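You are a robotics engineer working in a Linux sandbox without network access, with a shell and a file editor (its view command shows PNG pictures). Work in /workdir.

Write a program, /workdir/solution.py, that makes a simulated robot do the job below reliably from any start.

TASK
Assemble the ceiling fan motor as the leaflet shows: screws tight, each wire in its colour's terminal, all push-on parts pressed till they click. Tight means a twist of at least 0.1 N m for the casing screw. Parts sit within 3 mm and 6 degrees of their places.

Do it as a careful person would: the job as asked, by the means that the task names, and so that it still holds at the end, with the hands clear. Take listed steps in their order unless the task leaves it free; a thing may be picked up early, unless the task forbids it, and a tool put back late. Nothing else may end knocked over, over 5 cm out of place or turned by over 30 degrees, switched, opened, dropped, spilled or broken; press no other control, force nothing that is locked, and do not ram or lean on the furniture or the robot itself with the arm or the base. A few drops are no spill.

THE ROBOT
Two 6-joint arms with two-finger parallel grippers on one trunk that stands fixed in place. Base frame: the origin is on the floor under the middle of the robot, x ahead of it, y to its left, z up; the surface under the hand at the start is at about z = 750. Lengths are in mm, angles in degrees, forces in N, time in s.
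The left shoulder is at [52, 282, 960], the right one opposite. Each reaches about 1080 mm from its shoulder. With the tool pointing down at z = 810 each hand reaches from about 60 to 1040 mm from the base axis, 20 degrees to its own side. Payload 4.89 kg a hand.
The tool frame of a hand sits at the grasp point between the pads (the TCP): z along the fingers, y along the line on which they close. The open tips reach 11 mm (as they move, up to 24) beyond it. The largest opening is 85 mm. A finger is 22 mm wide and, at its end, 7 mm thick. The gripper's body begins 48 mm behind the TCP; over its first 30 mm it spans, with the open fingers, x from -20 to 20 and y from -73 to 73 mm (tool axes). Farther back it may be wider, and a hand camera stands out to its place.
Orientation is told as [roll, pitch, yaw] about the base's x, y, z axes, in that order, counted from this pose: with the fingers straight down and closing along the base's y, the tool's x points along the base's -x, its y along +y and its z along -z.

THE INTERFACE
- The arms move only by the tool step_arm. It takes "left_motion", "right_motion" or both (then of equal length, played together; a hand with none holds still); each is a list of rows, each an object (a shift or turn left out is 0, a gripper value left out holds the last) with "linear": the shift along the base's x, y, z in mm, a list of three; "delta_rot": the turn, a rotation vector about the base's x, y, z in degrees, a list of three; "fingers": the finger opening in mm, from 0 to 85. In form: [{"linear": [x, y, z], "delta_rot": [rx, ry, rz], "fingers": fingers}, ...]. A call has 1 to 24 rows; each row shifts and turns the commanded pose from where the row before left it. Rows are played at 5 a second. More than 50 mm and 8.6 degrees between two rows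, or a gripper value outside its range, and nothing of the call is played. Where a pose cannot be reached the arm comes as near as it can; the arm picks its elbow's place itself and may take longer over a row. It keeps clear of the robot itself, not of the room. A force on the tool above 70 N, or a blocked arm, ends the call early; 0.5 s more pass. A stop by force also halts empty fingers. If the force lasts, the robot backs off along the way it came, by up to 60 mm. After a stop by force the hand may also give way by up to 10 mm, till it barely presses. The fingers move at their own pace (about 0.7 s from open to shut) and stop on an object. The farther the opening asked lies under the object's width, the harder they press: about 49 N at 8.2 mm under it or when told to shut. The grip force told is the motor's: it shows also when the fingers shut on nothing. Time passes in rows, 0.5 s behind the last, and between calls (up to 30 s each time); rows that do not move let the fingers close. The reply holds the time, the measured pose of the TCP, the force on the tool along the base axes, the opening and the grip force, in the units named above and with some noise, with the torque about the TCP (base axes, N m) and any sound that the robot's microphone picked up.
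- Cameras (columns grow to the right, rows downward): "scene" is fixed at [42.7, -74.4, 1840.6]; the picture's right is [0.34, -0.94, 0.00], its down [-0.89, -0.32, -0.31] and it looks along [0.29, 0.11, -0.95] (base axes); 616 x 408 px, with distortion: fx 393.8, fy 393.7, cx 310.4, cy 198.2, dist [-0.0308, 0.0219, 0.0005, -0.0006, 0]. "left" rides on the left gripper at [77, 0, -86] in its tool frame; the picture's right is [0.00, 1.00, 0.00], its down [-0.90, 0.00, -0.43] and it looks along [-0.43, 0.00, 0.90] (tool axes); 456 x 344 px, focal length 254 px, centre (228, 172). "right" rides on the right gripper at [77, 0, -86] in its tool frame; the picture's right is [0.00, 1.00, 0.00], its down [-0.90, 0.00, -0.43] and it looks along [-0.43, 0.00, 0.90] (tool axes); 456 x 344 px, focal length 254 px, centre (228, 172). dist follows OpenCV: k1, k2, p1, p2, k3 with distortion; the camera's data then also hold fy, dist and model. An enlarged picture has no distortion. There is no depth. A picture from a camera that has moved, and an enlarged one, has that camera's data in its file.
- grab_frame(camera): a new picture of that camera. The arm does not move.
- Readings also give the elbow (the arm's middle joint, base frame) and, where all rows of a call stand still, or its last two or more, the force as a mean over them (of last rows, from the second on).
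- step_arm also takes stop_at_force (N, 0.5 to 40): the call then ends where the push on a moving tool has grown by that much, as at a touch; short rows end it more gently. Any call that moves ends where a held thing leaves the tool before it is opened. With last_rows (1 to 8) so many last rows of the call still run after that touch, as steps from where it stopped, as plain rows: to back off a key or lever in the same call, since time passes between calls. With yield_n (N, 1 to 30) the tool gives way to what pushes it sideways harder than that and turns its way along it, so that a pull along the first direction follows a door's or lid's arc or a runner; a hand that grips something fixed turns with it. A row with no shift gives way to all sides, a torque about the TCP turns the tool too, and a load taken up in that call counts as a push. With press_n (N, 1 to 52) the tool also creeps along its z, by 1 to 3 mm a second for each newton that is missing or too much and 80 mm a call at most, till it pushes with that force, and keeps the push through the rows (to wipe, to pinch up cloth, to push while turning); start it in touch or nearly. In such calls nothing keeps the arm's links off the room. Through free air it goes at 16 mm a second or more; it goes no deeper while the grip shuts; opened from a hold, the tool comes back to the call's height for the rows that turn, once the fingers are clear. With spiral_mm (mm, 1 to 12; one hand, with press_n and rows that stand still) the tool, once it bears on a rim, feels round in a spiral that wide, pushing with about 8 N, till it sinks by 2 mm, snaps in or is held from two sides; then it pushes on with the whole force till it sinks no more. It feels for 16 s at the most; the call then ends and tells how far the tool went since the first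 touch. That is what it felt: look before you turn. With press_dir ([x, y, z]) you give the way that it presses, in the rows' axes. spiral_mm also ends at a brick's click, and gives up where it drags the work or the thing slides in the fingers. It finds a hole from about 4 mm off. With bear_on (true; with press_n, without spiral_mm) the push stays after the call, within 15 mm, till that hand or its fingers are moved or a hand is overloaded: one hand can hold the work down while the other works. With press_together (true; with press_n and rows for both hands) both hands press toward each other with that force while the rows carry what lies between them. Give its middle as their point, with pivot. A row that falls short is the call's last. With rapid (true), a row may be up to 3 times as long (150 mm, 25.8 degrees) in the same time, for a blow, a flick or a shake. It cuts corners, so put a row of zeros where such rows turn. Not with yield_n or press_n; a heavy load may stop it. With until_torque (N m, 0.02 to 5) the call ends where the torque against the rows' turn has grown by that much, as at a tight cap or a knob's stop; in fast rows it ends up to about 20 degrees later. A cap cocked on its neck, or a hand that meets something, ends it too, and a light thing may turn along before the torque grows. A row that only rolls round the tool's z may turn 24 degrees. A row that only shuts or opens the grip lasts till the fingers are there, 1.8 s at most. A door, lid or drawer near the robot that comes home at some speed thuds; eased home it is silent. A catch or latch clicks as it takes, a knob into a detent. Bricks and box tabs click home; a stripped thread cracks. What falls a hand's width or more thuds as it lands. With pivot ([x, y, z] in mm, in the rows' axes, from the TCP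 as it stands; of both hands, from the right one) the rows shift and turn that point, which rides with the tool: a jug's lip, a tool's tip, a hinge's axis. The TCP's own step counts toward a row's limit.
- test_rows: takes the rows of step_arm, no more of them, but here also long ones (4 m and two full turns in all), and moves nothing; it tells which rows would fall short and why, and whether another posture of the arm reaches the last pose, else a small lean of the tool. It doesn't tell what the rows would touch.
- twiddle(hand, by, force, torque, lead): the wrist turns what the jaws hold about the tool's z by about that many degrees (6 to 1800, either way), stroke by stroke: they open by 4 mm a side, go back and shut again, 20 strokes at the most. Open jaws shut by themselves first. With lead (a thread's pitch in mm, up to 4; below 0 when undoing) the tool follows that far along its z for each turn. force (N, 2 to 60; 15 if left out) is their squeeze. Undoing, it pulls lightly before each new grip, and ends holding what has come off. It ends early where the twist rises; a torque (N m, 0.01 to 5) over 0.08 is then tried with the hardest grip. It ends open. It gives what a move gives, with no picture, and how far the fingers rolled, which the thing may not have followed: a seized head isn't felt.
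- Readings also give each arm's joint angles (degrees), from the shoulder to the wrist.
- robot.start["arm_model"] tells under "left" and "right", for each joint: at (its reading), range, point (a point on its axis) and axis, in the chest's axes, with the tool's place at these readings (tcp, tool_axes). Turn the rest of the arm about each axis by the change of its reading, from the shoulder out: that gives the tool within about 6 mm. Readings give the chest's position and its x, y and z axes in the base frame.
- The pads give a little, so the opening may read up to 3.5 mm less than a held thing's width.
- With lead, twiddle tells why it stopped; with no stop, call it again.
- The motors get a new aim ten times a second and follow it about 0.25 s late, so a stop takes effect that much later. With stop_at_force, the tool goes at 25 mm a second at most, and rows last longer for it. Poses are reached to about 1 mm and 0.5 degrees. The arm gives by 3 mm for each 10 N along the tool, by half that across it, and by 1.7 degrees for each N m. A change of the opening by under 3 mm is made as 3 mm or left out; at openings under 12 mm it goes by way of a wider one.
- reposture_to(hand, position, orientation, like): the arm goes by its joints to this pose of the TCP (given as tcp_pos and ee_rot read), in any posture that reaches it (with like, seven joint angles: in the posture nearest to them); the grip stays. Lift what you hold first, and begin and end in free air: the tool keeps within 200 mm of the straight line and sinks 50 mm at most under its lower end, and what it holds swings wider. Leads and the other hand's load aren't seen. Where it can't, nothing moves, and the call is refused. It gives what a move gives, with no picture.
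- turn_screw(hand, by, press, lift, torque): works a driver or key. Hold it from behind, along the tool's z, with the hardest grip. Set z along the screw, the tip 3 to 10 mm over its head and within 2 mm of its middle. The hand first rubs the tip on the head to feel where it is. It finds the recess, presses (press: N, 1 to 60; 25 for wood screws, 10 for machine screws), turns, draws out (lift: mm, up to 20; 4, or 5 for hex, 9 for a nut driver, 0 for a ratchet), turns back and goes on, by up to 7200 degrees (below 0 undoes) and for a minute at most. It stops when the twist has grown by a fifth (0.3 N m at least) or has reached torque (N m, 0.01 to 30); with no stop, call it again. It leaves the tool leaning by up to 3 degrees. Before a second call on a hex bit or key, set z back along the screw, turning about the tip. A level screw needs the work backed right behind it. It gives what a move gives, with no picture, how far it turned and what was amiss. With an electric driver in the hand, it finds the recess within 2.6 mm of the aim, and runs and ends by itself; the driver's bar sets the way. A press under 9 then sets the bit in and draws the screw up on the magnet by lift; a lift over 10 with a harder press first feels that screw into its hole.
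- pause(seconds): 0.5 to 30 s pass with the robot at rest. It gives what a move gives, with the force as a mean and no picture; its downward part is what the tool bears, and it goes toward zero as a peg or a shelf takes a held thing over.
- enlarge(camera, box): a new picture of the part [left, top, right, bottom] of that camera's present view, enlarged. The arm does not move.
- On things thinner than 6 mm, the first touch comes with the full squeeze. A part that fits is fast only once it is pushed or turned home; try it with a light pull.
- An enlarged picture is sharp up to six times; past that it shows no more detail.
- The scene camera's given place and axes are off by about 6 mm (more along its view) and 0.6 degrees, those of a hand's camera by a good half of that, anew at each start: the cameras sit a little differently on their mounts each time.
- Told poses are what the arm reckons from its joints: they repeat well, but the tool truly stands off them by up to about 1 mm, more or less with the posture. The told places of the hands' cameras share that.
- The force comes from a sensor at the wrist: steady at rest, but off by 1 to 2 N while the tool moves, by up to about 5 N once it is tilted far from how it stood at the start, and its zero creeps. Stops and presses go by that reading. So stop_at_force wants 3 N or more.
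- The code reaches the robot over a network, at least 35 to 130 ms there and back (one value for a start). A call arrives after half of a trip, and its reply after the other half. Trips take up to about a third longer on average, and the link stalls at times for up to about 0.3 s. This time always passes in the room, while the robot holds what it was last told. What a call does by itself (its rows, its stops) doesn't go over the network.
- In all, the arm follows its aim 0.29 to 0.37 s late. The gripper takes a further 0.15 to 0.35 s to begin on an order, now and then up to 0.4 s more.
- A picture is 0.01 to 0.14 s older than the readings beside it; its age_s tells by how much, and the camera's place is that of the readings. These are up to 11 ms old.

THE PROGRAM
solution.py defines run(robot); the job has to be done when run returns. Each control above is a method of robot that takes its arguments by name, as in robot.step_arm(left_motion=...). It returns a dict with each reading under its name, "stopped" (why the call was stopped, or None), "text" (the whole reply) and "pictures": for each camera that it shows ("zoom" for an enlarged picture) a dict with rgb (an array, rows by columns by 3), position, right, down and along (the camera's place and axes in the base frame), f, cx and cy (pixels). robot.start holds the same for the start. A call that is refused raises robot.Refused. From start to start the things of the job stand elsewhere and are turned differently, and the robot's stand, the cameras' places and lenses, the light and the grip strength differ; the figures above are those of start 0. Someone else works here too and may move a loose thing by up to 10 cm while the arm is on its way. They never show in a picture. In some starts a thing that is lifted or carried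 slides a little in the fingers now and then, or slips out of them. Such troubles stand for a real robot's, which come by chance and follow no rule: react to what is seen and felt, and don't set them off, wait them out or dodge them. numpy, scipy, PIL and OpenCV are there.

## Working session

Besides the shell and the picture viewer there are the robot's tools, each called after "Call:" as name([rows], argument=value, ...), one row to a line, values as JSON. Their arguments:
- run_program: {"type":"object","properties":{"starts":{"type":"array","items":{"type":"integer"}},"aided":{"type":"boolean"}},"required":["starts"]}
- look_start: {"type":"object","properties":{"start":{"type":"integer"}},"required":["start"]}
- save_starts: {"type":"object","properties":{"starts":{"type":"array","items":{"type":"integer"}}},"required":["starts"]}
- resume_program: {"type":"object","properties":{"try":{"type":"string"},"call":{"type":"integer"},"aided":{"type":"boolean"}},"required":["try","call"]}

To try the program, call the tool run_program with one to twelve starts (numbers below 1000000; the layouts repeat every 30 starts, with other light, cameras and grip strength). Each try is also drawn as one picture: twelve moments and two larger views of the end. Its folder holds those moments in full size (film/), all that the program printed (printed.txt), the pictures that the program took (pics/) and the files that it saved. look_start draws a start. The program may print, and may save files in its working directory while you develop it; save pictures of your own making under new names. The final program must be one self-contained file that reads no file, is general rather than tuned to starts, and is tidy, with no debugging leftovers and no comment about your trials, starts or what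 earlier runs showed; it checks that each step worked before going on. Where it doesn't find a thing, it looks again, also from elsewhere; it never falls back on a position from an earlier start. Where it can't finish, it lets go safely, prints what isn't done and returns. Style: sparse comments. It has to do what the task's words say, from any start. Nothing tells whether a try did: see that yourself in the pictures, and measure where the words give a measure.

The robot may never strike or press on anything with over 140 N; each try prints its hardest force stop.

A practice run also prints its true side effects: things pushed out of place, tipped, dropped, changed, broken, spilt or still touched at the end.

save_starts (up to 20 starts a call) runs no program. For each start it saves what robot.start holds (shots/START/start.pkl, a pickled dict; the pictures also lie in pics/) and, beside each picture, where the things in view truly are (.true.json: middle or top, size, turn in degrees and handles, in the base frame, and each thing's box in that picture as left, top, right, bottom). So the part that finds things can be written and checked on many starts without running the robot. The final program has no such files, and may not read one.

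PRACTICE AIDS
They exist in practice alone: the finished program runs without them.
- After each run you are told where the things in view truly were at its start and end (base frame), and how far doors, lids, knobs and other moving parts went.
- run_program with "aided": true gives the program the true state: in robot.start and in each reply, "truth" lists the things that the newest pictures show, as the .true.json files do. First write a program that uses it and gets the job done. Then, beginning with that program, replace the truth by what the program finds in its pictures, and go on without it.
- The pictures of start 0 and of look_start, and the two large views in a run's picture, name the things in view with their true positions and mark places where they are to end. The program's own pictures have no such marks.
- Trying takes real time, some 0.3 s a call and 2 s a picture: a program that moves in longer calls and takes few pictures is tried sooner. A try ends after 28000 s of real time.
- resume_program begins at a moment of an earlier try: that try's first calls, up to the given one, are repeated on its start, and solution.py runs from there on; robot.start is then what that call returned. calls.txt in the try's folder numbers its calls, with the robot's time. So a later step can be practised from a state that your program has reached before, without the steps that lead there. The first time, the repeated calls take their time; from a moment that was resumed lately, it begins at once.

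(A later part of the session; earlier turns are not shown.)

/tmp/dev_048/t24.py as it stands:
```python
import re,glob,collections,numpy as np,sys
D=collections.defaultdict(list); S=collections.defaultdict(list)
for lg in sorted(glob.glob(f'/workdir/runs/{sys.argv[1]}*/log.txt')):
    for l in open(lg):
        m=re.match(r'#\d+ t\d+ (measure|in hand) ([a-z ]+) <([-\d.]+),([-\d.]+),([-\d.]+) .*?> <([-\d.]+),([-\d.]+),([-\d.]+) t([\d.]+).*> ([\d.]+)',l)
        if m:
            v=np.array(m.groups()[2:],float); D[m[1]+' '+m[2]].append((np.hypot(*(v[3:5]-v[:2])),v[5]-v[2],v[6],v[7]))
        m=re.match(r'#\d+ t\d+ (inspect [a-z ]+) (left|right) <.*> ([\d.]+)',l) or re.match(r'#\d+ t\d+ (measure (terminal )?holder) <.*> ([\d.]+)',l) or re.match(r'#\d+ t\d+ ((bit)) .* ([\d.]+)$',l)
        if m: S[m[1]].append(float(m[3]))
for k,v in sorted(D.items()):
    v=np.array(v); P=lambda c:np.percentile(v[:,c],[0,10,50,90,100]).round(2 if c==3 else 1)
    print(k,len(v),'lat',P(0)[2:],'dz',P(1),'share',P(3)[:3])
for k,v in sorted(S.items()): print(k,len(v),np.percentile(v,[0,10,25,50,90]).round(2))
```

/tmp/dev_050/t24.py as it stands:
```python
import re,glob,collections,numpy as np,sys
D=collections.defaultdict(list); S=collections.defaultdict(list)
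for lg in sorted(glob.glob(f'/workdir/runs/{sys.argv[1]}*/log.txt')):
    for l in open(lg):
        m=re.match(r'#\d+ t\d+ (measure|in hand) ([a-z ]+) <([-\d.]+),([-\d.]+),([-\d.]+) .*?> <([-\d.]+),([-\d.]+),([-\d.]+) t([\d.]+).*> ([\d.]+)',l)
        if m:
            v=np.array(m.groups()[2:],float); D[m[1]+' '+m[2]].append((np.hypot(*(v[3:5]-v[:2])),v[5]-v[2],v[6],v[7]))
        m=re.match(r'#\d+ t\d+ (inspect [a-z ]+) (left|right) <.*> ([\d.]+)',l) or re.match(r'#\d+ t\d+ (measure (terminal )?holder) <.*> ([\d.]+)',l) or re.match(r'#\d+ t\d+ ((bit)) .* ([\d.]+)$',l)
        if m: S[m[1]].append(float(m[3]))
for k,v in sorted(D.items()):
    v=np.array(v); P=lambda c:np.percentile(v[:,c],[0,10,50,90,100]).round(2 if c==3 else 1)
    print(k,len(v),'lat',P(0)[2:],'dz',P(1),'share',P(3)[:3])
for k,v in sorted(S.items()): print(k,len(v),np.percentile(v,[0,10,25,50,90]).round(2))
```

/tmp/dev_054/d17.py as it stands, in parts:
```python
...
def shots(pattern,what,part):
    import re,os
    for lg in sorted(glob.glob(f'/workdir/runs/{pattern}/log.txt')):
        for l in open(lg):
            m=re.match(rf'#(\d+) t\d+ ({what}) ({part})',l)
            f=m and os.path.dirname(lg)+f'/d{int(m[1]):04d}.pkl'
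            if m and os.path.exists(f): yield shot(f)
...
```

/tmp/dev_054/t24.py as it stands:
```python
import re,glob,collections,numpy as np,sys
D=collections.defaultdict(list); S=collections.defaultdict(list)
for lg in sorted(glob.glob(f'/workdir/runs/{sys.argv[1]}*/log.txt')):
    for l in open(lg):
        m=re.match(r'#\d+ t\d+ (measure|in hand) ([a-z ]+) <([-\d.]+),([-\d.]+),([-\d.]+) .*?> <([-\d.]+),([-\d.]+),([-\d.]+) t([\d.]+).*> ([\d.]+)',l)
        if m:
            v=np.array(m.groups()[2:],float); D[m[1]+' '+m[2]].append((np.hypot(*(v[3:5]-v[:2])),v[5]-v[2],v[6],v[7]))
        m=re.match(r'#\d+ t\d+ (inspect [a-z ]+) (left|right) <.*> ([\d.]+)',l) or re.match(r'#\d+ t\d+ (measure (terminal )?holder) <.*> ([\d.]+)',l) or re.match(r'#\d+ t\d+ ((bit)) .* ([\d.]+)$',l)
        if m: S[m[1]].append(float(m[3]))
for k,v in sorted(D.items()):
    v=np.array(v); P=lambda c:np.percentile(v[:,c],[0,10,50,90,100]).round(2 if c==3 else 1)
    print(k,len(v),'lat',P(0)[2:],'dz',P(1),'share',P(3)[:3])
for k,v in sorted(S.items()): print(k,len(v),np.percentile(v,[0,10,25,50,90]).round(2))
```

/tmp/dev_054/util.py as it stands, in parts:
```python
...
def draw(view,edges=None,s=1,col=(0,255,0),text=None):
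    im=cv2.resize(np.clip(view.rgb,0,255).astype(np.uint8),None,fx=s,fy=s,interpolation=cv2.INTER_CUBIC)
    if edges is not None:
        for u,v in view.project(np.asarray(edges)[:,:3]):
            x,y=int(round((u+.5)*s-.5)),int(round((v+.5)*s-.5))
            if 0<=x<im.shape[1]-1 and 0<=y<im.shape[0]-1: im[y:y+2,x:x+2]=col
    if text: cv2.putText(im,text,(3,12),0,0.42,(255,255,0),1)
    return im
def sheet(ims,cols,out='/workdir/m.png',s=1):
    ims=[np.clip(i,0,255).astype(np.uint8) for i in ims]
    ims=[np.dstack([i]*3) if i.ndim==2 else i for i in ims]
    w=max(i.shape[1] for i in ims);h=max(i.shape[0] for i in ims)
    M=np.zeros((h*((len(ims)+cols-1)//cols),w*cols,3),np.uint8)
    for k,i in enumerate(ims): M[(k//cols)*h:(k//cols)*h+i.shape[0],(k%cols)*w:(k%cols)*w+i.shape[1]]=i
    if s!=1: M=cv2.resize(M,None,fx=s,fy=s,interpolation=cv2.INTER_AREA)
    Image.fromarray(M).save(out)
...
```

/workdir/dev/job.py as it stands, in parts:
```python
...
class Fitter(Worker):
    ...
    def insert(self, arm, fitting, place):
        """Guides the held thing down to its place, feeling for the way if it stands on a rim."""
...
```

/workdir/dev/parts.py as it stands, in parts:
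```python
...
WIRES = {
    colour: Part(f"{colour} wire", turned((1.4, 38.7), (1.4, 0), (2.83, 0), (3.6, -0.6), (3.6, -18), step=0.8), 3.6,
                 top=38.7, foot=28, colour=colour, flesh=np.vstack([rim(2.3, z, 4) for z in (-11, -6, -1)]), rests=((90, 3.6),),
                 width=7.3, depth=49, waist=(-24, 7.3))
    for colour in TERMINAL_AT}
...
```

Call:
run_program(starts=[231,239,268,240,241,243,245,246,250,253,255,257], aided=true)

```text
start 231: the program ran to its end; ended at 2826 s after 1290 calls; force stops 0; side effects: none; picture: runs/055_start231/film.png
truly, at the start (base frame, mm): fan rotor middle [624.0, -205.0, 773.0], turned -90.0 degrees; wound stator middle [454.0, -195.0, 828.0], turned -70.0 degrees; brass spacer middle [388.0, 210.0, 770.0], turned -7.0 degrees; upper fan casing middle [618.0, 272.0, 784.0], turned -85.0 degrees; stop collar middle [414.0, 160.0, 775.0], turned -90.0 degrees; red-sealed bearing middle [414.0, 355.0, 775.0], turned -90.0 degrees; blue-sealed bearing middle [414.0, 285.0, 775.0], turned -90.0 degrees; casing screw middle [350.0, 30.0, 754.0], turned 17.0 degrees; nylon terminal holder middle [403.0, -58.0, 771.0], turned -78.0 degrees; running capacitor middle [369.0, -308.0, 776.0], turned -178.0 degrees; red wire tail middle [574.0, -320.0, 798.0], turned -90.0 degrees; blue wire tail middle [484.0, -320.0, 798.0], turned -90.0 degrees; black wire tail middle [529.0, -320.0, 798.0], turned -90.0 degrees; rubber shaft cap middle [765.0, -227.0, 758.0], turned -56.0 degrees; red screwdriver middle [529.0, -395.0, 777.0], turned -180.0 degrees; lower fan casing middle [564.0, 10.0, 777.0], turned -90.0 degrees
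truly, at the end (base frame, mm): wound stator middle [566.0, 9.0, 829.0], turned -71.0 degrees; upper fan casing middle [566.0, 9.0, 811.0], turned -90.0 degrees; stop collar middle [566.0, 9.0, 841.0], turned -91.0 degrees; blue-sealed bearing middle [566.0, 9.0, 831.0], turned -91.0 degrees; casing screw middle [653.0, 9.0, 790.0], turned -60.0 degrees; casing screw middle [524.0, 85.0, 790.0], turned -39.0 degrees; casing screw middle [522.0, -65.0, 790.0], turned 164.0 degrees; nylon terminal holder middle [567.0, 16.0, 856.0], turned -92.0 degrees; running capacitor middle [568.0, 43.0, 872.0], turned -78.0 degrees; red wire tail middle [550.0, -20.0, 887.0], turned -90.0 degrees; blue wire tail middle [566.0, -21.0, 887.0], turned -90.0 degrees; black wire tail middle [582.0, -21.0, 887.0], turned -91.0 degrees; rubber shaft cap middle [566.0, 9.0, 886.0], turned -117.0 degrees

start 239: the program ran to its end; ended at 2113 s after 946 calls; force stops 0; side effects: none; picture: runs/055_start239/film.png
truly, at the start (base frame, mm): fan rotor middle [524.0, -255.0, 773.0], turned -90.0 degrees; wound stator middle [345.0, -240.0, 828.0], turned 75.0 degrees; upper fan casing middle [495.0, 202.0, 784.0], turned 95.0 degrees; stop collar middle [314.0, 110.0, 775.0], turned -90.0 degrees; red-sealed bearing middle [314.0, 305.0, 775.0], turned -90.0 degrees; blue-sealed bearing middle [314.0, 235.0, 775.0], turned -90.0 degrees; casing screw middle [339.0, 68.0, 766.0], turned -103.0 degrees; casing screw middle [275.0, 2.0, 766.0], turned -167.0 degrees; nylon terminal holder middle [289.0, -95.0, 771.0], turned -96.0 degrees; running capacitor middle [272.0, -384.0, 775.0], turned -82.0 degrees; red wire tail middle [474.0, -370.0, 798.0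], turned -90.0 degrees; blue wire tail middle [384.0, -370.0, 798.0], turned -90.0 degrees; black wire tail middle [429.0, -370.0, 798.0], turned -90.0 degrees; rubber shaft cap middle [598.0, -367.0, 770.0], turned 71.0 degrees; fan leaflet middle [767.0, -2.0, 883.0], turned -94.0 degrees; lower fan casing middle [464.0, -40.0, 777.0], turned -90.0 degrees
truly, at the end (base frame, mm): fan rotor middle [465.0, -40.0, 785.0], turned -61.0 degrees; wound stator middle [465.0, -41.0, 829.0], turned 74.0 degrees; brass spacer middle [465.0, -41.0, 805.0], turned 103.0 degrees; upper fan casing middle [465.0, -41.0, 811.0], turned 149.0 degrees; stop collar middle [465.0, -41.0, 841.0], turned -91.0 degrees; blue-sealed bearing middle [465.0, -41.0, 831.0], turned -98.0 degrees; casing screw middle [420.0, -115.0, 790.0], turned -166.0 degrees; casing screw middle [423.0, 36.0, 790.0], turned -29.0 degrees; casing screw middle [552.0, -42.0, 790.0], turned -173.0 degrees; nylon terminal holder middle [466.0, -34.0, 856.0], turned -91.0 degrees; running capacitor middle [466.0, -8.0, 873.0], turned -12.0 degrees; red wire tail middle [449.0, -71.0, 887.0], turned -91.0 degrees; blue wire tail middle [465.0, -71.0, 887.0], turned -91.0 degrees; black wire tail middle [481.0, -71.0, 887.0], turned -91.0 degrees; rubber shaft cap middle [465.0, -41.0, 886.0], turned 160.0 degrees

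start 268: the program ran to its end; ended at 2659 s after 1177 calls; force stops 0; side effects: none; picture: runs/055_start268/film.png
truly, at the start (base frame, mm): fan rotor middle [474.0, -255.0, 773.0], turned -90.0 degrees; wound stator middle [239.0, -274.0, 824.0], turned 102.0 degrees; brass spacer middle [213.0, 351.0, 770.0], turned -150.0 degrees; upper fan casing middle [439.0, 235.0, 784.0], turned -65.0 degrees; stop collar middle [264.0, 110.0, 775.0], turned -90.0 degrees; red-sealed bearing middle [264.0, 305.0, 775.0], turned -90.0 degrees; blue-sealed bearing middle [264.0, 235.0, 775.0], turned -90.0 degrees; nylon terminal holder middle [253.0, -108.0, 771.0], turned -78.0 degrees; running capacitor middle [264.0, -370.0, 785.0], turned -90.0 degrees; red wire tail middle [424.0, -370.0, 798.0], turned -90.0 degrees; blue wire tail middle [334.0, -370.0, 798.0], turned -90.0 degrees; black wire tail middle [379.0, -370.0, 798.0], turned -90.0 degrees; rubber shaft cap middle [528.0, -414.0, 770.0], turned -79.0 degrees; fan leaflet middle [724.0, -3.0, 883.0], turned -93.0 degrees; red screwdriver middle [379.0, -445.0, 777.0], turned -180.0 degrees; lower fan casing middle [414.0, -40.0, 777.0], turned -90.0 degrees
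truly, at the end (base frame, mm): wound stator middle [416.0, -40.0, 829.0], turned 161.0 degrees; upper fan casing middle [416.0, -41.0, 811.0], turned -91.0 degrees; stop collar middle [416.0, -41.0, 842.0], turned -91.0 degrees; blue-sealed bearing middle [416.0, -41.0, 831.0], turned -94.0 degrees; casing screw middle [372.0, -116.0, 790.0], turned -48.0 degrees; casing screw middle [503.0, -41.0, 790.0], turned 150.0 degrees; casing screw middle [373.0, 35.0, 790.0], turned -29.0 degrees; nylon terminal holder middle [416.0, -34.0, 856.0], turned -92.0 degrees; running capacitor middle [417.0, -8.0, 873.0], turned 179.0 degrees; red wire tail middle [399.0, -71.0, 887.0], turned -90.0 degrees; blue wire tail middle [415.0, -71.0, 887.0], turned -48.0 degrees; black wire tail middle [431.0, -72.0, 887.0], turned -91.0 degrees; rubber shaft cap middle [416.0, -40.0, 886.0], turned 11.0 degrees

start 240: the program ran to its end; ended at 2405 s after 1036 calls; force stops 0; side effects: none; picture: runs/055_start240/film.png
truly, at the start (base frame, mm): fan rotor middle [524.0, -105.0, 773.0], turned -90.0 degrees; wound stator middle [339.0, -105.0, 828.0], turned -177.0 degrees; brass spacer middle [264.0, 418.0, 770.0], turned 114.0 degrees; upper fan casing middle [512.0, 459.0, 784.0], turned 163.0 degrees; stop collar middle [314.0, 260.0, 775.0], turned -90.0 degrees; red-sealed bearing middle [314.0, 455.0, 775.0], turned -90.0 degrees; blue-sealed bearing middle [314.0, 385.0, 775.0], turned -90.0 degrees; casing screw middle [360.0, 352.0, 766.0], turned -37.0 degrees; casing screw middle [489.0, 263.0, 766.0], turned -8.0 degrees; casing screw middle [249.0, -75.0, 754.0], turned -107.0 degrees; nylon terminal holder middle [280.0, 50.0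, 771.0], turned -142.0 degrees; running capacitor middle [295.0, -254.0, 775.0], turned -116.0 degrees; red wire tail middle [474.0, -220.0, 798.0], turned -90.0 degrees; blue wire tail middle [384.0, -220.0, 798.0], turned -90.0 degrees; black wire tail middle [429.0, -220.0, 798.0], turned -90.0 degrees; rubber shaft cap middle [601.0, -279.0, 770.0], turned 44.0 degrees
truly, at the end (base frame, mm): fan rotor middle [466.0, 110.0, 785.0], turned -61.0 degrees; wound stator middle [466.0, 110.0, 829.0], turned -179.0 degrees; brass spacer middle [466.0, 110.0, 805.0], turned 97.0 degrees; upper fan casing middle [466.0, 110.0, 811.0], turned 149.0 degrees; stop collar middle [466.0, 110.0, 841.0], turned -121.0 degrees; red-sealed bearing middle [466.0, 110.0, 772.0], turned -91.0 degrees; blue-sealed bearing middle [466.0, 110.0, 831.0], turned -91.0 degrees; casing screw middle [553.0, 109.0, 790.0], turned -136.0 degrees; casing screw middle [424.0, 186.0, 790.0], turned -14.0 degrees; casing screw middle [422.0, 35.0, 790.0], turned -63.0 degrees; nylon terminal holder middle [467.0, 117.0, 856.0], turned -93.0 degrees; running capacitor middle [468.0, 143.0, 873.0], turned -170.0 degrees; red wire tail middle [449.0, 80.0, 887.0], turned -91.0 degrees; blue wire tail middle [465.0, 80.0, 887.0], turned -92.0 degrees; black wire tail middle [481.0, 79.0, 887.0], turned -91.0 degrees; rubber shaft cap middle [466.0, 110.0, 886.0], turned 134.0 degrees

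start 241: the program ran to its end; ended at 2648 s after 1266 calls; force stops 0; side effects: none; picture: runs/055_start241/film.png
truly, at the start (base frame, mm): fan rotor middle [474.0, -205.0, 773.0], turned -90.0 degrees; wound stator middle [304.0, -195.0, 828.0], turned -70.0 degrees; brass spacer middle [220.0, 134.0, 770.0], turned -170.0 degrees; upper fan casing middle [470.0, 376.0, 784.0], turned -179.0 degrees; stop collar middle [264.0, 160.0, 775.0], turned -90.0 degrees; red-sealed bearing middle [264.0, 355.0, 775.0], turned -90.0 degrees; blue-sealed bearing middle [264.0, 285.0, 775.0], turned -90.0 degrees; casing screw middle [290.0, 238.0, 766.0], turned 137.0 degrees; casing screw middle [200.0, -226.0, 754.0], turned -174.0 degrees; casing screw middle [230.0, 73.0, 766.0], turned -127.0 degrees; nylon terminal holder middle [253.0, -22.0, 771.0], turned -29.0 degrees; running capacitor middle [212.0, -329.0, 775.0], turned 17.0 degrees; red wire tail middle [424.0, -320.0, 798.0], turned -90.0 degrees; blue wire tail middle [334.0, -320.0, 798.0], turned -90.0 degrees; black wire tail middle [379.0, -320.0, 798.0], turned -90.0 degrees; rubber shaft cap middle [549.0, -68.0, 770.0], turned 74.0 degrees
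truly, at the end (base frame, mm): wound stator middle [415.0, 9.0, 829.0], turned -72.0 degrees; upper fan casing middle [415.0, 9.0, 811.0], turned 149.0 degrees; stop collar middle [415.0, 9.0, 841.0], turned -92.0 degrees; blue-sealed bearing middle [415.0, 9.0, 831.0], turned -92.0 degrees; casing screw middle [370.0, -66.0, 790.0], turned 115.0 degrees; casing screw middle [502.0, 7.0, 790.0], turned 46.0 degrees; casing screw middle [373.0, 85.0, 790.0], turned -28.0 degrees; nylon terminal holder middle [416.0, 15.0, 856.0], turned -93.0 degrees; running capacitor middle [417.0, 42.0, 872.0], turned 14.0 degrees; red wire tail middle [398.0, -21.0, 887.0], turned -92.0 degrees; blue wire tail middle [414.0, -22.0, 887.0], turned -91.0 degrees; black wire tail middle [430.0, -23.0, 887.0], turned -92.0 degrees; rubber shaft cap middle [415.0, 9.0, 886.0], turned 118.0 degrees

start 243: the program ran to its end; ended at 2082 s after 935 calls; force stops 0; side effects: none; picture: runs/055_start243/film.png
truly, at the start (base frame, mm): fan rotor middle [624.0, -255.0, 773.0], turned -90.0 degrees; wound stator middle [454.0, -245.0, 828.0], turned -70.0 degrees; brass spacer middle [473.0, 131.0, 770.0], turned 174.0 degrees; upper fan casing middle [618.0, 313.0, 784.0], turned -174.0 degrees; stop collar middle [414.0, 110.0, 775.0], turned -90.0 degrees; red-sealed bearing middle [414.0, 305.0, 775.0], turned -90.0 degrees; blue-sealed bearing middle [414.0, 235.0, 775.0], turned -90.0 degrees; casing screw middle [337.0, 149.0, 754.0], turned 159.0 degrees; casing screw middle [589.0, 143.0, 766.0], turned 1.0 degrees; casing screw middle [339.0, 92.0, 754.0], turned 136.0 degrees; nylon terminal holder middle [399.0, -29.0, 771.0], turned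 -47.0 degrees; running capacitor middle [381.0, -439.0, 775.0], turned -26.0 degrees; red wire tail middle [574.0, -370.0, 798.0], turned -90.0 degrees; blue wire tail middle [484.0, -370.0, 798.0], turned -90.0 degrees; black wire tail middle [529.0, -370.0, 798.0], turned -90.0 degrees; rubber shaft cap middle [724.0, -391.0, 770.0], turned 170.0 degrees
truly, at the end (base frame, mm): fan rotor middle [566.0, -41.0, 785.0], turned -60.0 degrees; wound stator middle [565.0, -41.0, 829.0], turned -73.0 degrees; brass spacer middle [566.0, -40.0, 805.0], turned -178.0 degrees; upper fan casing middle [565.0, -41.0, 811.0], turned 149.0 degrees; stop collar middle [565.0, -41.0, 841.0], turned -91.0 degrees; red-sealed bearing middle [565.0, -41.0, 772.0], turned -75.0 degrees; blue-sealed bearing middle [565.0, -41.0, 831.0], turned -91.0 degrees; casing screw middle [523.0, 35.0, 790.0], turned -31.0 degrees; casing screw middle [652.0, -42.0, 790.0], turned -124.0 degrees; casing screw middle [521.0, -116.0, 790.0], turned -168.0 degrees; nylon terminal holder middle [566.0, -34.0, 856.0], turned -91.0 degrees; running capacitor middle [566.0, -8.0, 873.0], turned -169.0 degrees; red wire tail middle [550.0, -71.0, 887.0], turned -91.0 degrees; blue wire tail middle [566.0, -71.0, 887.0], turned -90.0 degrees; black wire tail middle [582.0, -71.0, 887.0], turned -90.0 degrees; rubber shaft cap middle [565.0, -41.0, 886.0], turned -101.0 degrees

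start 245: the program ran to its end; ended at 2191 s after 992 calls; force stops 0; side effects: none; picture: runs/055_start245/film.png
truly, at the start (base frame, mm): fan rotor middle [624.0, -155.0, 773.0], turned -90.0 degrees; wound stator middle [394.0, -167.0, 825.0], turned -34.0 degrees; brass spacer middle [370.0, 371.0, 770.0], turned 14.0 degrees; upper fan casing middle [594.0, 366.0, 784.0], turned 107.0 degrees; stop collar middle [414.0, 210.0, 775.0], turned -90.0 degrees; red-sealed bearing middle [414.0, 405.0, 775.0], turned -90.0 degrees; blue-sealed bearing middle [414.0, 335.0, 775.0], turned -90.0 degrees; casing screw middle [381.0, 277.0, 766.0], turned -127.0 degrees; casing screw middle [573.0, 204.0, 766.0], turned 155.0 degrees; casing screw middle [360.0, 248.0, 765.0], turned 180.0 degrees; nylon terminal holder middle [403.0, -8.0, 771.0], turned -78.0 degrees; running capacitor middle [371.0, -328.0, 776.0], turned -151.0 degrees; red wire tail middle [574.0, -270.0, 798.0], turned -90.0 degrees; blue wire tail middle [484.0, -270.0, 798.0], turned -90.0 degrees; black wire tail middle [529.0, -270.0, 798.0], turned -90.0 degrees; rubber shaft cap middle [667.0, -287.0, 770.0], turned -49.0 degrees
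truly, at the end (base frame, mm): wound stator middle [566.0, 59.0, 829.0], turned 40.0 degrees; upper fan casing middle [566.0, 59.0, 811.0], turned 149.0 degrees; stop collar middle [566.0, 59.0, 842.0], turned -91.0 degrees; blue-sealed bearing middle [566.0, 59.0, 831.0], turned -91.0 degrees; casing screw middle [653.0, 59.0, 790.0], turned -176.0 degrees; casing screw middle [522.0, -16.0, 790.0], turned 136.0 degrees; casing screw middle [523.0, 135.0, 790.0], turned -161.0 degrees; nylon terminal holder middle [566.0, 66.0, 856.0], turned -91.0 degrees; running capacitor middle [566.0, 92.0, 873.0], turned -167.0 degrees; red wire tail middle [550.0, 29.0, 887.0], turned -90.0 degrees; blue wire tail middle [566.0, 29.0, 887.0], turned -90.0 degrees; black wire tail middle [582.0, 28.0, 887.0], turned 12.0 degrees; rubber shaft cap middle [566.0, 59.0, 886.0], turned 44.0 degrees

start 246: the program ran to its end; ended at 2013 s after 918 calls; force stops 0; side effects: none; picture: runs/055_start246/film.png
truly, at the start (base frame, mm): fan rotor middle [474.0, -255.0, 773.0], turned -90.0 degrees; wound stator middle [304.0, -245.0, 828.0], turned -70.0 degrees; brass spacer middle [212.0, -27.0, 770.0], turned -35.0 degrees; upper fan casing middle [446.0, 292.0, 784.0], turned 164.0 degrees; stop collar middle [264.0, 110.0, 775.0], turned -90.0 degrees; red-sealed bearing middle [264.0, 305.0, 775.0], turned -90.0 degrees; blue-sealed bearing middle [264.0, 235.0, 775.0], turned -90.0 degrees; casing screw middle [230.0, 78.0, 766.0], turned 117.0 degrees; casing screw middle [287.0, 71.0, 766.0], turned -93.0 degrees; casing screw middle [201.0, 168.0, 754.0], turned -169.0 degrees; nylon terminal holder middle [253.0, -108.0, 771.0],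 turned -78.0 degrees; running capacitor middle [220.0, -362.0, 775.0], turned 20.0 degrees; red wire tail middle [424.0, -370.0, 798.0], turned -90.0 degrees; blue wire tail middle [334.0, -370.0, 798.0], turned -90.0 degrees; black wire tail middle [379.0, -370.0, 798.0], turned -90.0 degrees; rubber shaft cap middle [546.0, -375.0, 770.0], turned 33.0 degrees
truly, at the end (base frame, mm): fan rotor middle [415.0, -41.0, 785.0], turned -61.0 degrees; wound stator middle [415.0, -41.0, 829.0], turned -72.0 degrees; brass spacer middle [415.0, -42.0, 805.0], turned -38.0 degrees; upper fan casing middle [414.0, -41.0, 811.0], turned 149.0 degrees; stop collar middle [415.0, -41.0, 841.0], turned -91.0 degrees; red-sealed bearing middle [415.0, -41.0, 772.0], turned -91.0 degrees; blue-sealed bearing middle [414.0, -41.0, 831.0], turned -95.0 degrees; casing screw middle [370.0, -116.0, 790.0], turned 128.0 degrees; casing screw middle [502.0, -42.0, 790.0], turned -145.0 degrees; casing screw middle [372.0, 35.0, 790.0], turned -142.0 degrees; nylon terminal holder middle [415.0, -34.0, 856.0], turned -91.0 degrees; running capacitor middle [415.0, -8.0, 872.0], turned -11.0 degrees; red wire tail middle [398.0, -71.0, 887.0], turned -92.0 degrees; blue wire tail middle [414.0, -72.0, 887.0], turned -91.0 degrees; black wire tail middle [430.0, -72.0, 887.0], turned -91.0 degrees; rubber shaft cap middle [415.0, -41.0, 886.0], turned 122.0 degrees

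start 250: the program ran to its end; ended at 2007 s after 931 calls; force stops 0; side effects: none; picture: runs/055_start250/film.png
truly, at the start (base frame, mm): fan rotor middle [474.0, -255.0, 773.0], turned -90.0 degrees; wound stator middle [304.0, -245.0, 828.0], turned -70.0 degrees; brass spacer middle [278.0, 377.0, 770.0], turned 4.0 degrees; upper fan casing middle [441.0, 293.0, 784.0], turned -159.0 degrees; stop collar middle [264.0, 110.0, 775.0], turned -90.0 degrees; red-sealed bearing middle [264.0, 305.0, 775.0], turned -90.0 degrees; blue-sealed bearing middle [264.0, 235.0, 775.0], turned -90.0 degrees; casing screw middle [210.0, 155.0, 766.0], turned 91.0 degrees; casing screw middle [216.0, 120.0, 766.0], turned 8.0 degrees; casing screw middle [361.0, 114.0, 766.0], turned 124.0 degrees; nylon terminal holder middle [253.0, -108.0, 771.0], turned -78.0 degrees; running capacitor middle [232.0, -390.0, 775.0], turned -56.0 degrees; red wire tail middle [424.0, -370.0, 798.0], turned -90.0 degrees; blue wire tail middle [334.0, -370.0, 798.0], turned -90.0 degrees; black wire tail middle [379.0, -370.0, 798.0], turned -90.0 degrees; rubber shaft cap middle [552.0, -403.0, 770.0], turned 45.0 degrees
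truly, at the end (base frame, mm): fan rotor middle [416.0, -42.0, 785.0], turned -61.0 degrees; wound stator middle [415.0, -42.0, 829.0], turned -72.0 degrees; brass spacer middle [415.0, -42.0, 805.0], turned -5.0 degrees; upper fan casing middle [415.0, -41.0, 811.0], turned 149.0 degrees; stop collar middle [415.0, -42.0, 841.0], turned -91.0 degrees; red-sealed bearing middle [415.0, -41.0, 772.0], turned -91.0 degrees; blue-sealed bearing middle [415.0, -41.0, 831.0], turned -91.0 degrees; casing screw middle [371.0, -116.0, 790.0], turned 162.0 degrees; casing screw middle [373.0, 35.0, 790.0], turned 3.0 degrees; casing screw middle [502.0, -42.0, 790.0], turned -129.0 degrees; nylon terminal holder middle [415.0, -35.0, 856.0], turned -92.0 degrees; running capacitor middle [416.0, -8.0, 872.0], turned 11.0 degrees; red wire tail middle [398.0, -72.0, 887.0], turned -90.0 degrees; blue wire tail middle [414.0, -72.0, 887.0], turned -91.0 degrees; black wire tail middle [430.0, -73.0, 887.0], turned -91.0 degrees; rubber shaft cap middle [415.0, -42.0, 886.0], turned 130.0 degrees

start 253: the program ran to its end; ended at 2168 s after 994 calls; force stops 0; side effects: none; picture: runs/055_start253/film.png
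truly, at the start (base frame, mm): fan rotor middle [574.0, -105.0, 773.0], turned -90.0 degrees; wound stator middle [404.0, -95.0, 828.0], turned -70.0 degrees; brass spacer middle [296.0, 137.0, 763.0], turned -101.0 degrees; upper fan casing middle [561.0, 474.0, 784.0], turned 74.0 degrees; stop collar middle [364.0, 260.0, 775.0], turned -90.0 degrees; red-sealed bearing middle [364.0, 455.0, 775.0], turned -90.0 degrees; blue-sealed bearing middle [364.0, 385.0, 775.0], turned -90.0 degrees; casing screw middle [294.0, 380.0, 754.0], turned 152.0 degrees; casing screw middle [534.0, 231.0, 766.0], turned 23.0 degrees; nylon terminal holder middle [353.0, 42.0, 771.0], turned -78.0 degrees; running capacitor middle [340.0, -206.0, 775.0], turned -68.0 degrees; red wire tail middle [524.0, -220.0, 798.0], turned -90.0 degrees; blue wire tail middle [434.0, -220.0, 798.0], turned -90.0 degrees; black wire tail middle [479.0, -220.0, 798.0], turned -90.0 degrees; rubber shaft cap middle [645.0, -228.0, 770.0], turned 57.0 degrees; red screwdriver middle [479.0, -295.0, 777.0], turned -180.0 degrees
truly, at the end (base frame, mm): fan rotor middle [515.0, 109.0, 785.0], turned -61.0 degrees; wound stator middle [515.0, 110.0, 829.0], turned -69.0 degrees; brass spacer middle [515.0, 110.0, 805.0], turned -178.0 degrees; upper fan casing middle [515.0, 110.0, 811.0], turned 29.0 degrees; stop collar middle [515.0, 110.0, 841.0], turned -91.0 degrees; red-sealed bearing middle [515.0, 109.0, 772.0], turned -91.0 degrees; blue-sealed bearing middle [515.0, 110.0, 831.0], turned -91.0 degrees; casing screw middle [602.0, 108.0, 790.0], turned -127.0 degrees; casing screw middle [470.0, 35.0, 790.0], turned -5.0 degrees; casing screw middle [473.0, 185.0, 790.0], turned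 82.0 degrees; nylon terminal holder middle [515.0, 117.0, 856.0], turned -90.0 degrees; running capacitor middle [515.0, 143.0, 873.0], turned -170.0 degrees; red wire tail middle [499.0, 79.0, 887.0], turned -89.0 degrees; blue wire tail middle [515.0, 79.0, 887.0], turned -88.0 degrees; black wire tail middle [524.0, 70.0, 850.0], turned -65.0 degrees; rubber shaft cap middle [515.0, 110.0, 886.0], turned 145.0 degrees

start 255: the program ran to its end; ended at 2308 s after 1051 calls; force stops 0; side effects: none; picture: runs/055_start255/film.png
truly, at the start (base frame, mm): fan rotor middle [640.0, -232.0, 771.0], turned 76.0 degrees; wound stator middle [354.0, -95.0, 828.0], turned -70.0 degrees; brass spacer middle [323.0, 518.0, 770.0], turned -35.0 degrees; upper fan casing middle [489.0, 385.0, 784.0], turned -65.0 degrees; stop collar middle [314.0, 260.0, 775.0], turned -90.0 degrees; red-sealed bearing middle [314.0, 455.0, 775.0], turned -90.0 degrees; blue-sealed bearing middle [314.0, 385.0, 775.0], turned -90.0 degrees; casing screw middle [273.0, 432.0, 766.0], turned 171.0 degrees; casing screw middle [273.0, 291.0, 766.0], turned 116.0 degrees; casing screw middle [342.0, 148.0, 766.0], turned 60.0 degrees; nylon terminal holder middle [326.0, 51.0, 771.0], turned -88.0 degrees; running capacitor middle [268.0, -213.0, 775.0], turned 70.0 degrees; red wire tail middle [474.0, -220.0, 798.0], turned -90.0 degrees; blue wire tail middle [384.0, -220.0, 798.0], turned -90.0 degrees; black wire tail middle [429.0, -220.0, 798.0], turned -90.0 degrees; rubber shaft cap middle [587.0, 45.0, 770.0], turned -86.0 degrees
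truly, at the end (base frame, mm): wound stator middle [466.0, 110.0, 829.0], turned -73.0 degrees; brass spacer middle [466.0, 110.0, 805.0], turned -40.0 degrees; upper fan casing middle [466.0, 110.0, 811.0], turned -91.0 degrees; stop collar middle [466.0, 110.0, 841.0], turned -92.0 degrees; red-sealed bearing middle [466.0, 110.0, 772.0], turned -91.0 degrees; blue-sealed bearing middle [466.0, 110.0, 831.0], turned -97.0 degrees; casing screw middle [421.0, 35.0, 790.0], turned -53.0 degrees; casing screw middle [424.0, 186.0, 790.0], turned 139.0 degrees; casing screw middle [553.0, 108.0, 790.0], turned 89.0 degrees; nylon terminal holder middle [466.0, 117.0, 856.0], turned -93.0 degrees; running capacitor middle [468.0, 143.0, 873.0], turned -170.0 degrees; red wire tail middle [449.0, 80.0, 887.0], turned -91.0 degrees; blue wire tail middle [465.0, 79.0, 887.0], turned 14.0 degrees; black wire tail middle [481.0, 79.0, 887.0], turned -91.0 degrees; rubber shaft cap middle [466.0, 110.0, 886.0], turned 48.0 degrees

start 257: the program ran to its end; ended at 2191 s after 1027 calls; force stops 0; side effects: none; picture: runs/055_start257/film.png
truly, at the start (base frame, mm): fan rotor middle [474.0, -205.0, 773.0], turned -90.0 degrees; wound stator middle [304.0, -195.0, 828.0], turned -70.0 degrees; brass spacer middle [188.0, 381.0, 761.0], turned -89.0 degrees; upper fan casing middle [494.0, 355.0, 784.0], turned -8.0 degrees; stop collar middle [264.0, 160.0, 775.0], turned -90.0 degrees; red-sealed bearing middle [264.0, 355.0, 775.0], turned -90.0 degrees; blue-sealed bearing middle [264.0, 285.0, 775.0], turned -90.0 degrees; casing screw middle [281.0, 197.0, 766.0], turned 94.0 degrees; casing screw middle [192.0, 177.0, 754.0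], turned 45.0 degrees; casing screw middle [261.0, 128.0, 766.0], turned -139.0 degrees; nylon terminal holder middle [246.0, -39.0, 771.0], turned 146.0 degrees; running capacitor middle [241.0, -329.0, 776.0], turned 3.0 degrees; red wire tail middle [424.0, -320.0, 798.0], turned -90.0 degrees; blue wire tail middle [334.0, -320.0, 798.0], turned -90.0 degrees; black wire tail middle [379.0, -320.0, 798.0], turned -90.0 degrees; rubber shaft cap middle [522.0, -406.0, 770.0], turned -86.0 degrees
truly, at the end (base frame, mm): fan rotor middle [417.0, 10.0, 785.0], turned 59.0 degrees; wound stator middle [416.0, 9.0, 829.0], turned 48.0 degrees; brass spacer middle [416.0, 9.0, 805.0], turned -134.0 degrees; upper fan casing middle [416.0, 9.0, 811.0], turned 29.0 degrees; stop collar middle [416.0, 9.0, 841.0], turned -91.0 degrees; red-sealed bearing middle [416.0, 9.0, 772.0], turned 29.0 degrees; blue-sealed bearing middle [416.0, 9.0, 831.0], turned -91.0 degrees; casing screw middle [374.0, 85.0, 790.0], turned 6.0 degrees; casing screw middle [372.0, -65.0, 790.0], turned 120.0 degrees; casing screw middle [503.0, 8.0, 790.0], turned -135.0 degrees; nylon terminal holder middle [417.0, 16.0, 856.0], turned -91.0 degrees; running capacitor middle [417.0, 43.0, 872.0], turned -56.0 degrees; red wire tail middle [400.0, -21.0, 887.0], turned -91.0 degrees; blue wire tail middle [416.0, -21.0, 887.0], turned -90.0 degrees; black wire tail middle [432.0, -22.0, 887.0], turned -91.0 degrees; rubber shaft cap middle [416.0, 9.0, 886.0], turned 20.0 degrees
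```

```bash
cd /workdir; for d in runs/055_start*; do echo "== $d"; grep -E "TROUBLE|NOT HOME|FAILED" $d/log.txt | cut -c1-130; done; awk '/STEP 21/{p=1} p' runs/055_start253/log.txt | grep -v " test " | grep -vE "^  [0-9]+ [LR][0-9]+  f=85 p" | cut -c1-180 | head -40
```

```text
== runs/055_start231
#300 t463 TROUBLE Trouble('the screw slipped out')
#330 t542 TROUBLE Trouble('the screw slipped out')
#674 t1275 TROUBLE Miss("the bit has left the screw's recess")
#786 t1676 TROUBLE Miss("the bit has left the screw's recess")
== runs/055_start239
#538 t1168 TROUBLE Miss("the bit has left the screw's recess")
== runs/055_start240
#507 t953 TROUBLE Miss("the bit has left the screw's recess")
#563 t1144 TROUBLE Miss("the bit has left the screw's recess")
#617 t1427 TROUBLE Miss("the bit has left the screw's recess")
== runs/055_start241
#424 t634 TROUBLE Trouble('the fingers missed the screw')
== runs/055_start243
#82 t124 TROUBLE Trouble('the red bearing slipped out')
#426 t670 TROUBLE Trouble('the fingers missed the screw')
#487 t766 TROUBLE Trouble('the screwdriver slipped out')
== runs/055_start245
#222 t336 TROUBLE Trouble('the upper casing slipped out')
#390 t619 TROUBLE Trouble('the screw slipped out')
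#906 t2045 TROUBLE Trouble('the black wire slipped out')
== runs/055_start246
== runs/055_start250
== runs/055_start253
#290 t425 TROUBLE Miss('the screw hole is not where it should be')
#296 t430 TROUBLE Miss('the screw hole is not where it should be')
#302 t434 TROUBLE Miss('the screw hole is not where it should be')
== runs/055_start255
#132 t194 TROUBLE Trouble('the rotor slipped out')
#340 t515 TROUBLE Trouble('the screw slipped out')
#930 t2101 TROUBLE Trouble('the blue wire slipped out')
== runs/055_start257
#983 t2120 TROUBLE Trouble('the fingers missed the rubber cap')
== runs/055_start268
#116 t178 TROUBLE Trouble('the fingers missed the rotor')
#292 t462 TROUBLE Trouble('the blue bearing slipped out')
#322 t508 TROUBLE Trouble('the blue bearing slipped out')
#404 t639 TROUBLE Trouble('the screw slipped out')
#583 t998 TROUBLE Trouble('the screw slipped out')
#661 t1140 TROUBLE Trouble('the screwdriver slipped out')
#710 t1367 TROUBLE Miss("the bit has left the screw's recess")
#816 t1817 TROUBLE Miss("the bit has left the screw's recess")
#914 t2033 STEP 21 black wire
  916 R2  p[513.2,79.0,958.5] r[-0.2,1.5,-1.0] F[-0.2,-0.2,-0.6] op15.9 g0 
  919 R1  p[554.9,109.5,946.2] r[0.2,0.1,0.0] F[-0.5,-0.5,0.7] op85.1 g0 
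#921 t2039 measure terminal holder <515.5,109.3,864.3 t0.0 b-130 y-2.8> 0.55
   truth nylon terminal holder [515,116,856] z[846,865] tilt 1 yaw -93
#926 t2046 inspect black wire right <479.6,-219.6,792.8 t0.3 b-176 y-0.0> 0.77
   truth black wire tail [479,-220,798] z[765,832] tilt 0 yaw -90
#927 t2046 pick black wire right <479.5,-219.6,806.8 t180.0 b0 y180.0> 7.30 21.30 7.22
  928 R1  p[467.6,-220.0,863.9] r[-0.1,0.2,0.1] F[-0.1,-0.2,-0.2] op85.1 g0 
  929 R2  f=21 p[478.9,-220.3,864.2] r[0.3,-0.1,0.1] F[0.3,0.1,-0.4] op21.1 g0 
  930 R2  p[478.9,-220.2,864.1] r[-0.1,0.2,-0.4] F[-0.2,0.3,-0.4] op21.1 g0 
  931 R2  p[477.9,-219.3,863.2] r[0.3,-0.2,0.2] F[0.2,0.1,-0.4] op21.1 g0 
  932 R24 stop_at_force=4 p[478.3,-219.4,817.9] r[-0.1,0.2,0.2] F[-0.2,-0.1,0.4] op21.1 g0 
  933 R5 stop_at_force=4 p[478.7,-219.1,808.2] r[-0.1,0.2,0.2] F[-0.2,-0.6,-0.3] op21.1 g0 
  934 R1  f=0 p[478.7,-219.1,808.2] r[-0.1,0.2,-0.3] F[-0.5,-0.1,-0.9] op7.8 g50 
  935 R1  p[478.7,-219.2,808.2] r[-0.1,0.2,-0.3] F[-0.6,-0.4,-0.7] op7.8 g51 
  936 R5  p[478.4,-219.1,833.8] r[-0.1,0.2,-0.3] F[0.0,0.5,-0.7] op7.8 g51 
  938 R15  p[528.6,79.3,1000.2] r[-0.4,0.3,-0.7] F[-0.6,-0.2,-0.1] op7.8 g50 
#939 t2069 in hand black wire <-0.0,-0.6,15.4 t179.5 b-14 y-28.5> <-0.4,0.4,14.9 t179.2 b9 y19.0> 0.49
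   truth black wire tail [529,79,991] z[957,1024] tilt 2 yaw -91
#939 t2069 wider <-3.2,2.5,14.4 t173.0 b9 y18.9> 0.66
  940 R2  p[527.7,75.3,1001.4] r[1.4,7.0,-0.7] F[0.1,-1.1,0.8] op7.8 g51 
  941 R2  p[527.7,76.6,999.5] r[1.0,6.6,-0.7] F[-0.3,0.4,-0.2] op7.8 g51 
  942 R24 stop_at_force=8 p[527.8,76.2,951.5] r[1.0,6.6,-0.7] F[0.6,-0.2,0.5] op7.8 g50 
  943 R24 stop_at_force=8 p[528.2,75.4,907.2] r[1.0,6.6,-0.7] F[0.0,-1.3,6.6] op7.8 g51 
  944 R8 stop_at_force=8 p[528.5,75.2,906.8] r[1.0,6.5,-0.7] F[0.6,0.1,1.6] op7.8 g50 TOUCH
#944 t2084 insert 11.34 [528.5,75.8,895.4]
  945 R3 press_n=12 spiral_mm=4 p[532.4,69.8,895.2] r[1.0,7.2,-0.6] F[0.1,-0.2,2.6] op7.8 g52 the right tool went since the first touch: [3.7, -5.7, -11.4] stopped in row 3 (right 
  946 R4 press_n=2 p[532.3,69.7,895.2] r[1.0,7.2,-0.7] F[0.4,0.1,0.5] op7.8 g51 
#946 t2096 spiral -0.28
  947 R4 press_n=15 p[532.9,69.8,894.2] r[1.1,6.9,-0.7] F[1.0,-1.4,13.9] op7.8 g51 
  948 R4 press_n=28 p[533.1,69.8,893.5] r[1.2,6.6,-0.7] F[2.3,-2.7,26.4] op7.8 g51 
  949 R4 press_n=38 p[533.5,69.6,892.7] r[1.4,6.4,-0.7] F[3.2,-4.9,36.4] op7.8 g51 
  950 R4 press_n=44 p[533.5,69.9,886.6] r[1.5,6.5,-0.7] F[3.3,-4.8,37.0] op7.8 g50 
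  951 R4 press_n=50 p[533.3,70.2,885.2] r[1.8,6.1,-0.7] F[4.3,-6.6,49.5] op7.8 g50 
  952 R4 press_n=2 p[532.2,70.1,887.2] r[1.2,6.9,-0.7] F[2.6,-0.3,5.9] op7.8 g50 
#952 t2105 let go -8.26 0
  953 R1  f=16 p[532.6,70.0,888.1] r[1.2,6.9,-0.7] F[0.2,-0.9,3.0] op15.9 g0 
#953 t2107 STEP 22 rubber cap
  955 R2  p[531.0,70.0,957.1] r[0.9,7.2,-0.7] F[-0.1,-0.2,-0.4] op15.9 g0 
```

```bash
cd /workdir && cat > dev/t38.py <<'EOF'
__name__='x'
exec(open('/workdir/dev/t29.py').read())
ims=[]
for p in ('055_*','054_*'):
    for d in shots(p,'in hand','black wire'):
        v=d['views'][0]; im=np.clip(255*(v.rgb/255)**0.5,0,255).astype(np.uint8)
        if '253' in d['file']: ims.insert(0,draw(v,WIRES['black'].shape,d['pose'],im.copy())); ims.insert(0,im)
        else: ims.append(im)
sheet(ims[:6],3,1.1)
EOF
python3 dev/t38.py; python3 dev/t24.py 05[45] | grep -E "in hand|measure"; grep -h "let go" runs/05[45]*/log.txt | awk '{print $6}' | sort | uniq -c;  for d in runs/05[45]_start* runs/048_start*; do awk '/STEP 19/{p=1} /STEP 22/{p=0} p && /let go|spiral /{printf "%s ", $0}' $d/log.txt | sed 's/#[0-9]* t[0-9]* //g; s/let go//g'; echo; done
```

```text
in hand black wire 24 lat [0.4 1.  1.3] dz [-0.5 -0.1  0.4  0.6  0.7] share [0.27 0.51 0.89]
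in hand blue bearing 24 lat [0.4 0.7 0.9] dz [-0.8 -0.5 -0.2  0.4  0.5] share [0.94 0.95 0.96]
in hand blue wire 24 lat [0.3 0.7 1.2] dz [-0.4  0.   0.4  0.9  2.1] share [0.62 0.78 0.92]
in hand capacitor 41 lat [0.7 1.3 1.7] dz [-0.8 -0.1  0.4  1.2  2.7] share [0.72 0.82 0.9 ]
in hand red bearing 24 lat [0.3 0.7 0.9] dz [-0.7 -0.6 -0.2  0.2  0.4] share [0.94 0.95 0.96]
in hand red wire 22 lat [0.3 0.6 1. ] dz [-0.6 -0.1  0.1  0.5  0.6] share [0.59 0.68 0.9 ]
in hand rotor 24 lat [0.6 1.1 1.4] dz [-0.5 -0.3  0.2  0.5  0.7] share [0.68 0.77 0.88]
in hand rubber cap 23 lat [0.9 1.1 1.3] dz [-0.6 -0.3  0.7  1.2  1.7] share [0.56 0.65 0.77]
in hand screw 139 lat [0.7 1.3 2.2] dz [-1.1 -0.6  0.   0.8  1.5] share [0.7  0.85 0.92]
in hand screwdriver 66 lat [0.6 1.5 6.4] dz [-1.4 -0.8  0.2  1.4  2.4] share [0.47 0.57 0.71]
in hand spacer 28 lat [0.6 1.  1.9] dz [-1.5 -0.9 -0.4 -0.2  0.2] share [0.93 0.94 0.96]
in hand stator 24 lat [0.4 0.8 2.2] dz [-0.5 -0.3 -0.   0.6  3.6] share [0.57 0.63 0.72]
in hand stop collar 22 lat [0.3 0.6 1. ] dz [-0.7 -0.5 -0.3  0.   0.1] share [0.87 0.91 0.92]
in hand terminal holder 22 lat [0.4 0.8 1.1] dz [-2.1 -0.9 -0.3 -0.   0.2] share [0.73 0.75 0.78]
in hand upper casing 24 lat [0.3 0.5 0.6] dz [-0.6 -0.4  0.   0.4  1.1] share [0.65 0.67 0.71]
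measure bearing seat 25 lat [0.4 0.6 0.9] dz [-0.9 -0.9 -0.2 -0.1  0.3] share [0.79 0.94 0.97]
measure red bearing 51 lat [0.5 0.9 1. ] dz [-1.1 -0.9 -0.4  0.2  0.6] share [0.54 0.88 0.94]
measure rotor 24 lat [0.6 1.1 1.3] dz [-0.5 -0.4 -0.2  0.2  0.4] share [0.54 0.66 0.82]
measure screw head 134 lat [0.7 2.1 8.9] dz [-2.2 -1.4 -0.5  0.3  1.1] share [0.6  0.82 0.96]
measure screw hole 113 lat [0.5 4.3 5.6] dz [-17.7  -0.3   0.7   3.5  13.4] share [0.21 0.29 0.72]
measure shaft 164 lat [0.3 1.5 3.4] dz [-1.4 -0.7 -0.2  0.5  1.1] share [0.52 0.74 0.84]
measure spacer 24 lat [0.3 0.7 0.7] dz [-1.3 -0.7 -0.3  0.1  0.3] share [0.75 0.79 0.88]
measure stator 24 lat [0.5 0.8 0.9] dz [-0.7 -0.3 -0.1  0.3  0.4] share [0.65 0.66 0.74]
measure upper casing 24 lat [0.7 1.  1.4] dz [-1.5 -1.1 -0.5  0.3  0.6] share [0.62 0.68 0.71]
measure terminal holder 138 [0.39 0.5  0.57 0.62 0.79]
    255 0
    109 1
 1.15 1  0.99 1  1.15 1 
 -0.44 1  0.60 1  -0.03 1 

 1.01 1  1.16 1  0.13 1 
 0.12 1  1.08 1  -0.35 1 
 -0.77 1  0.00 1  -0.30 1 
 -0.44 1  0.73 1  -0.57 1 
 0.56 1  0.59 1  0.07 1 
 0.03 1  0.35 1  0.86 1 
 -0.01 1  0.47 1  0.31 1 

 0.80 1  0.15 1 
 -0.20 1  1.28 1  0.63 1 
 0.40 1  1.84 1  0.15 1 
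 0.31 1  -0.04 1  0.89 1 
 -0.10 1  0.05 1  0.26 1 
 0.02 1  -0.44 1  -0.43 1 
 -0.21 1  0.18 1  0.35 1 
 0.03 1  -0.39 1  -0.17 1 
 -0.27 1  0.75 1  0.31 1 
 0.84 1  1.14 1 spiral -0.28  -8.26 0 
 -0.52 1  -0.32 1  -0.65 1 
 1.07 1  0.62 1  1.31 1 
 0.10 1  -0.33 1  0.06 1 
 0.39 1  0.83 1  0.44 1 
 0.03 1  -0.30 1  0.52 1 
 -0.09 1  0.11 1  0.70 1 
 0.22 1  0.07 1  -0.10 1 
 -0.32 1  -0.06 1  0.02 1 
 -0.09 1  0.29 1  0.37 1 
 0.73 1  1.91 1  0.85 1 
 0.37 1  0.99 1  0.64 1 
 0.93 1  0.78 1  -0.15 1 
 -0.20 1  0.41 1  0.52 1 
 0.58 1  -0.25 1  0.86 1 
 0.59 1  0.39 1  -0.02 1 
```

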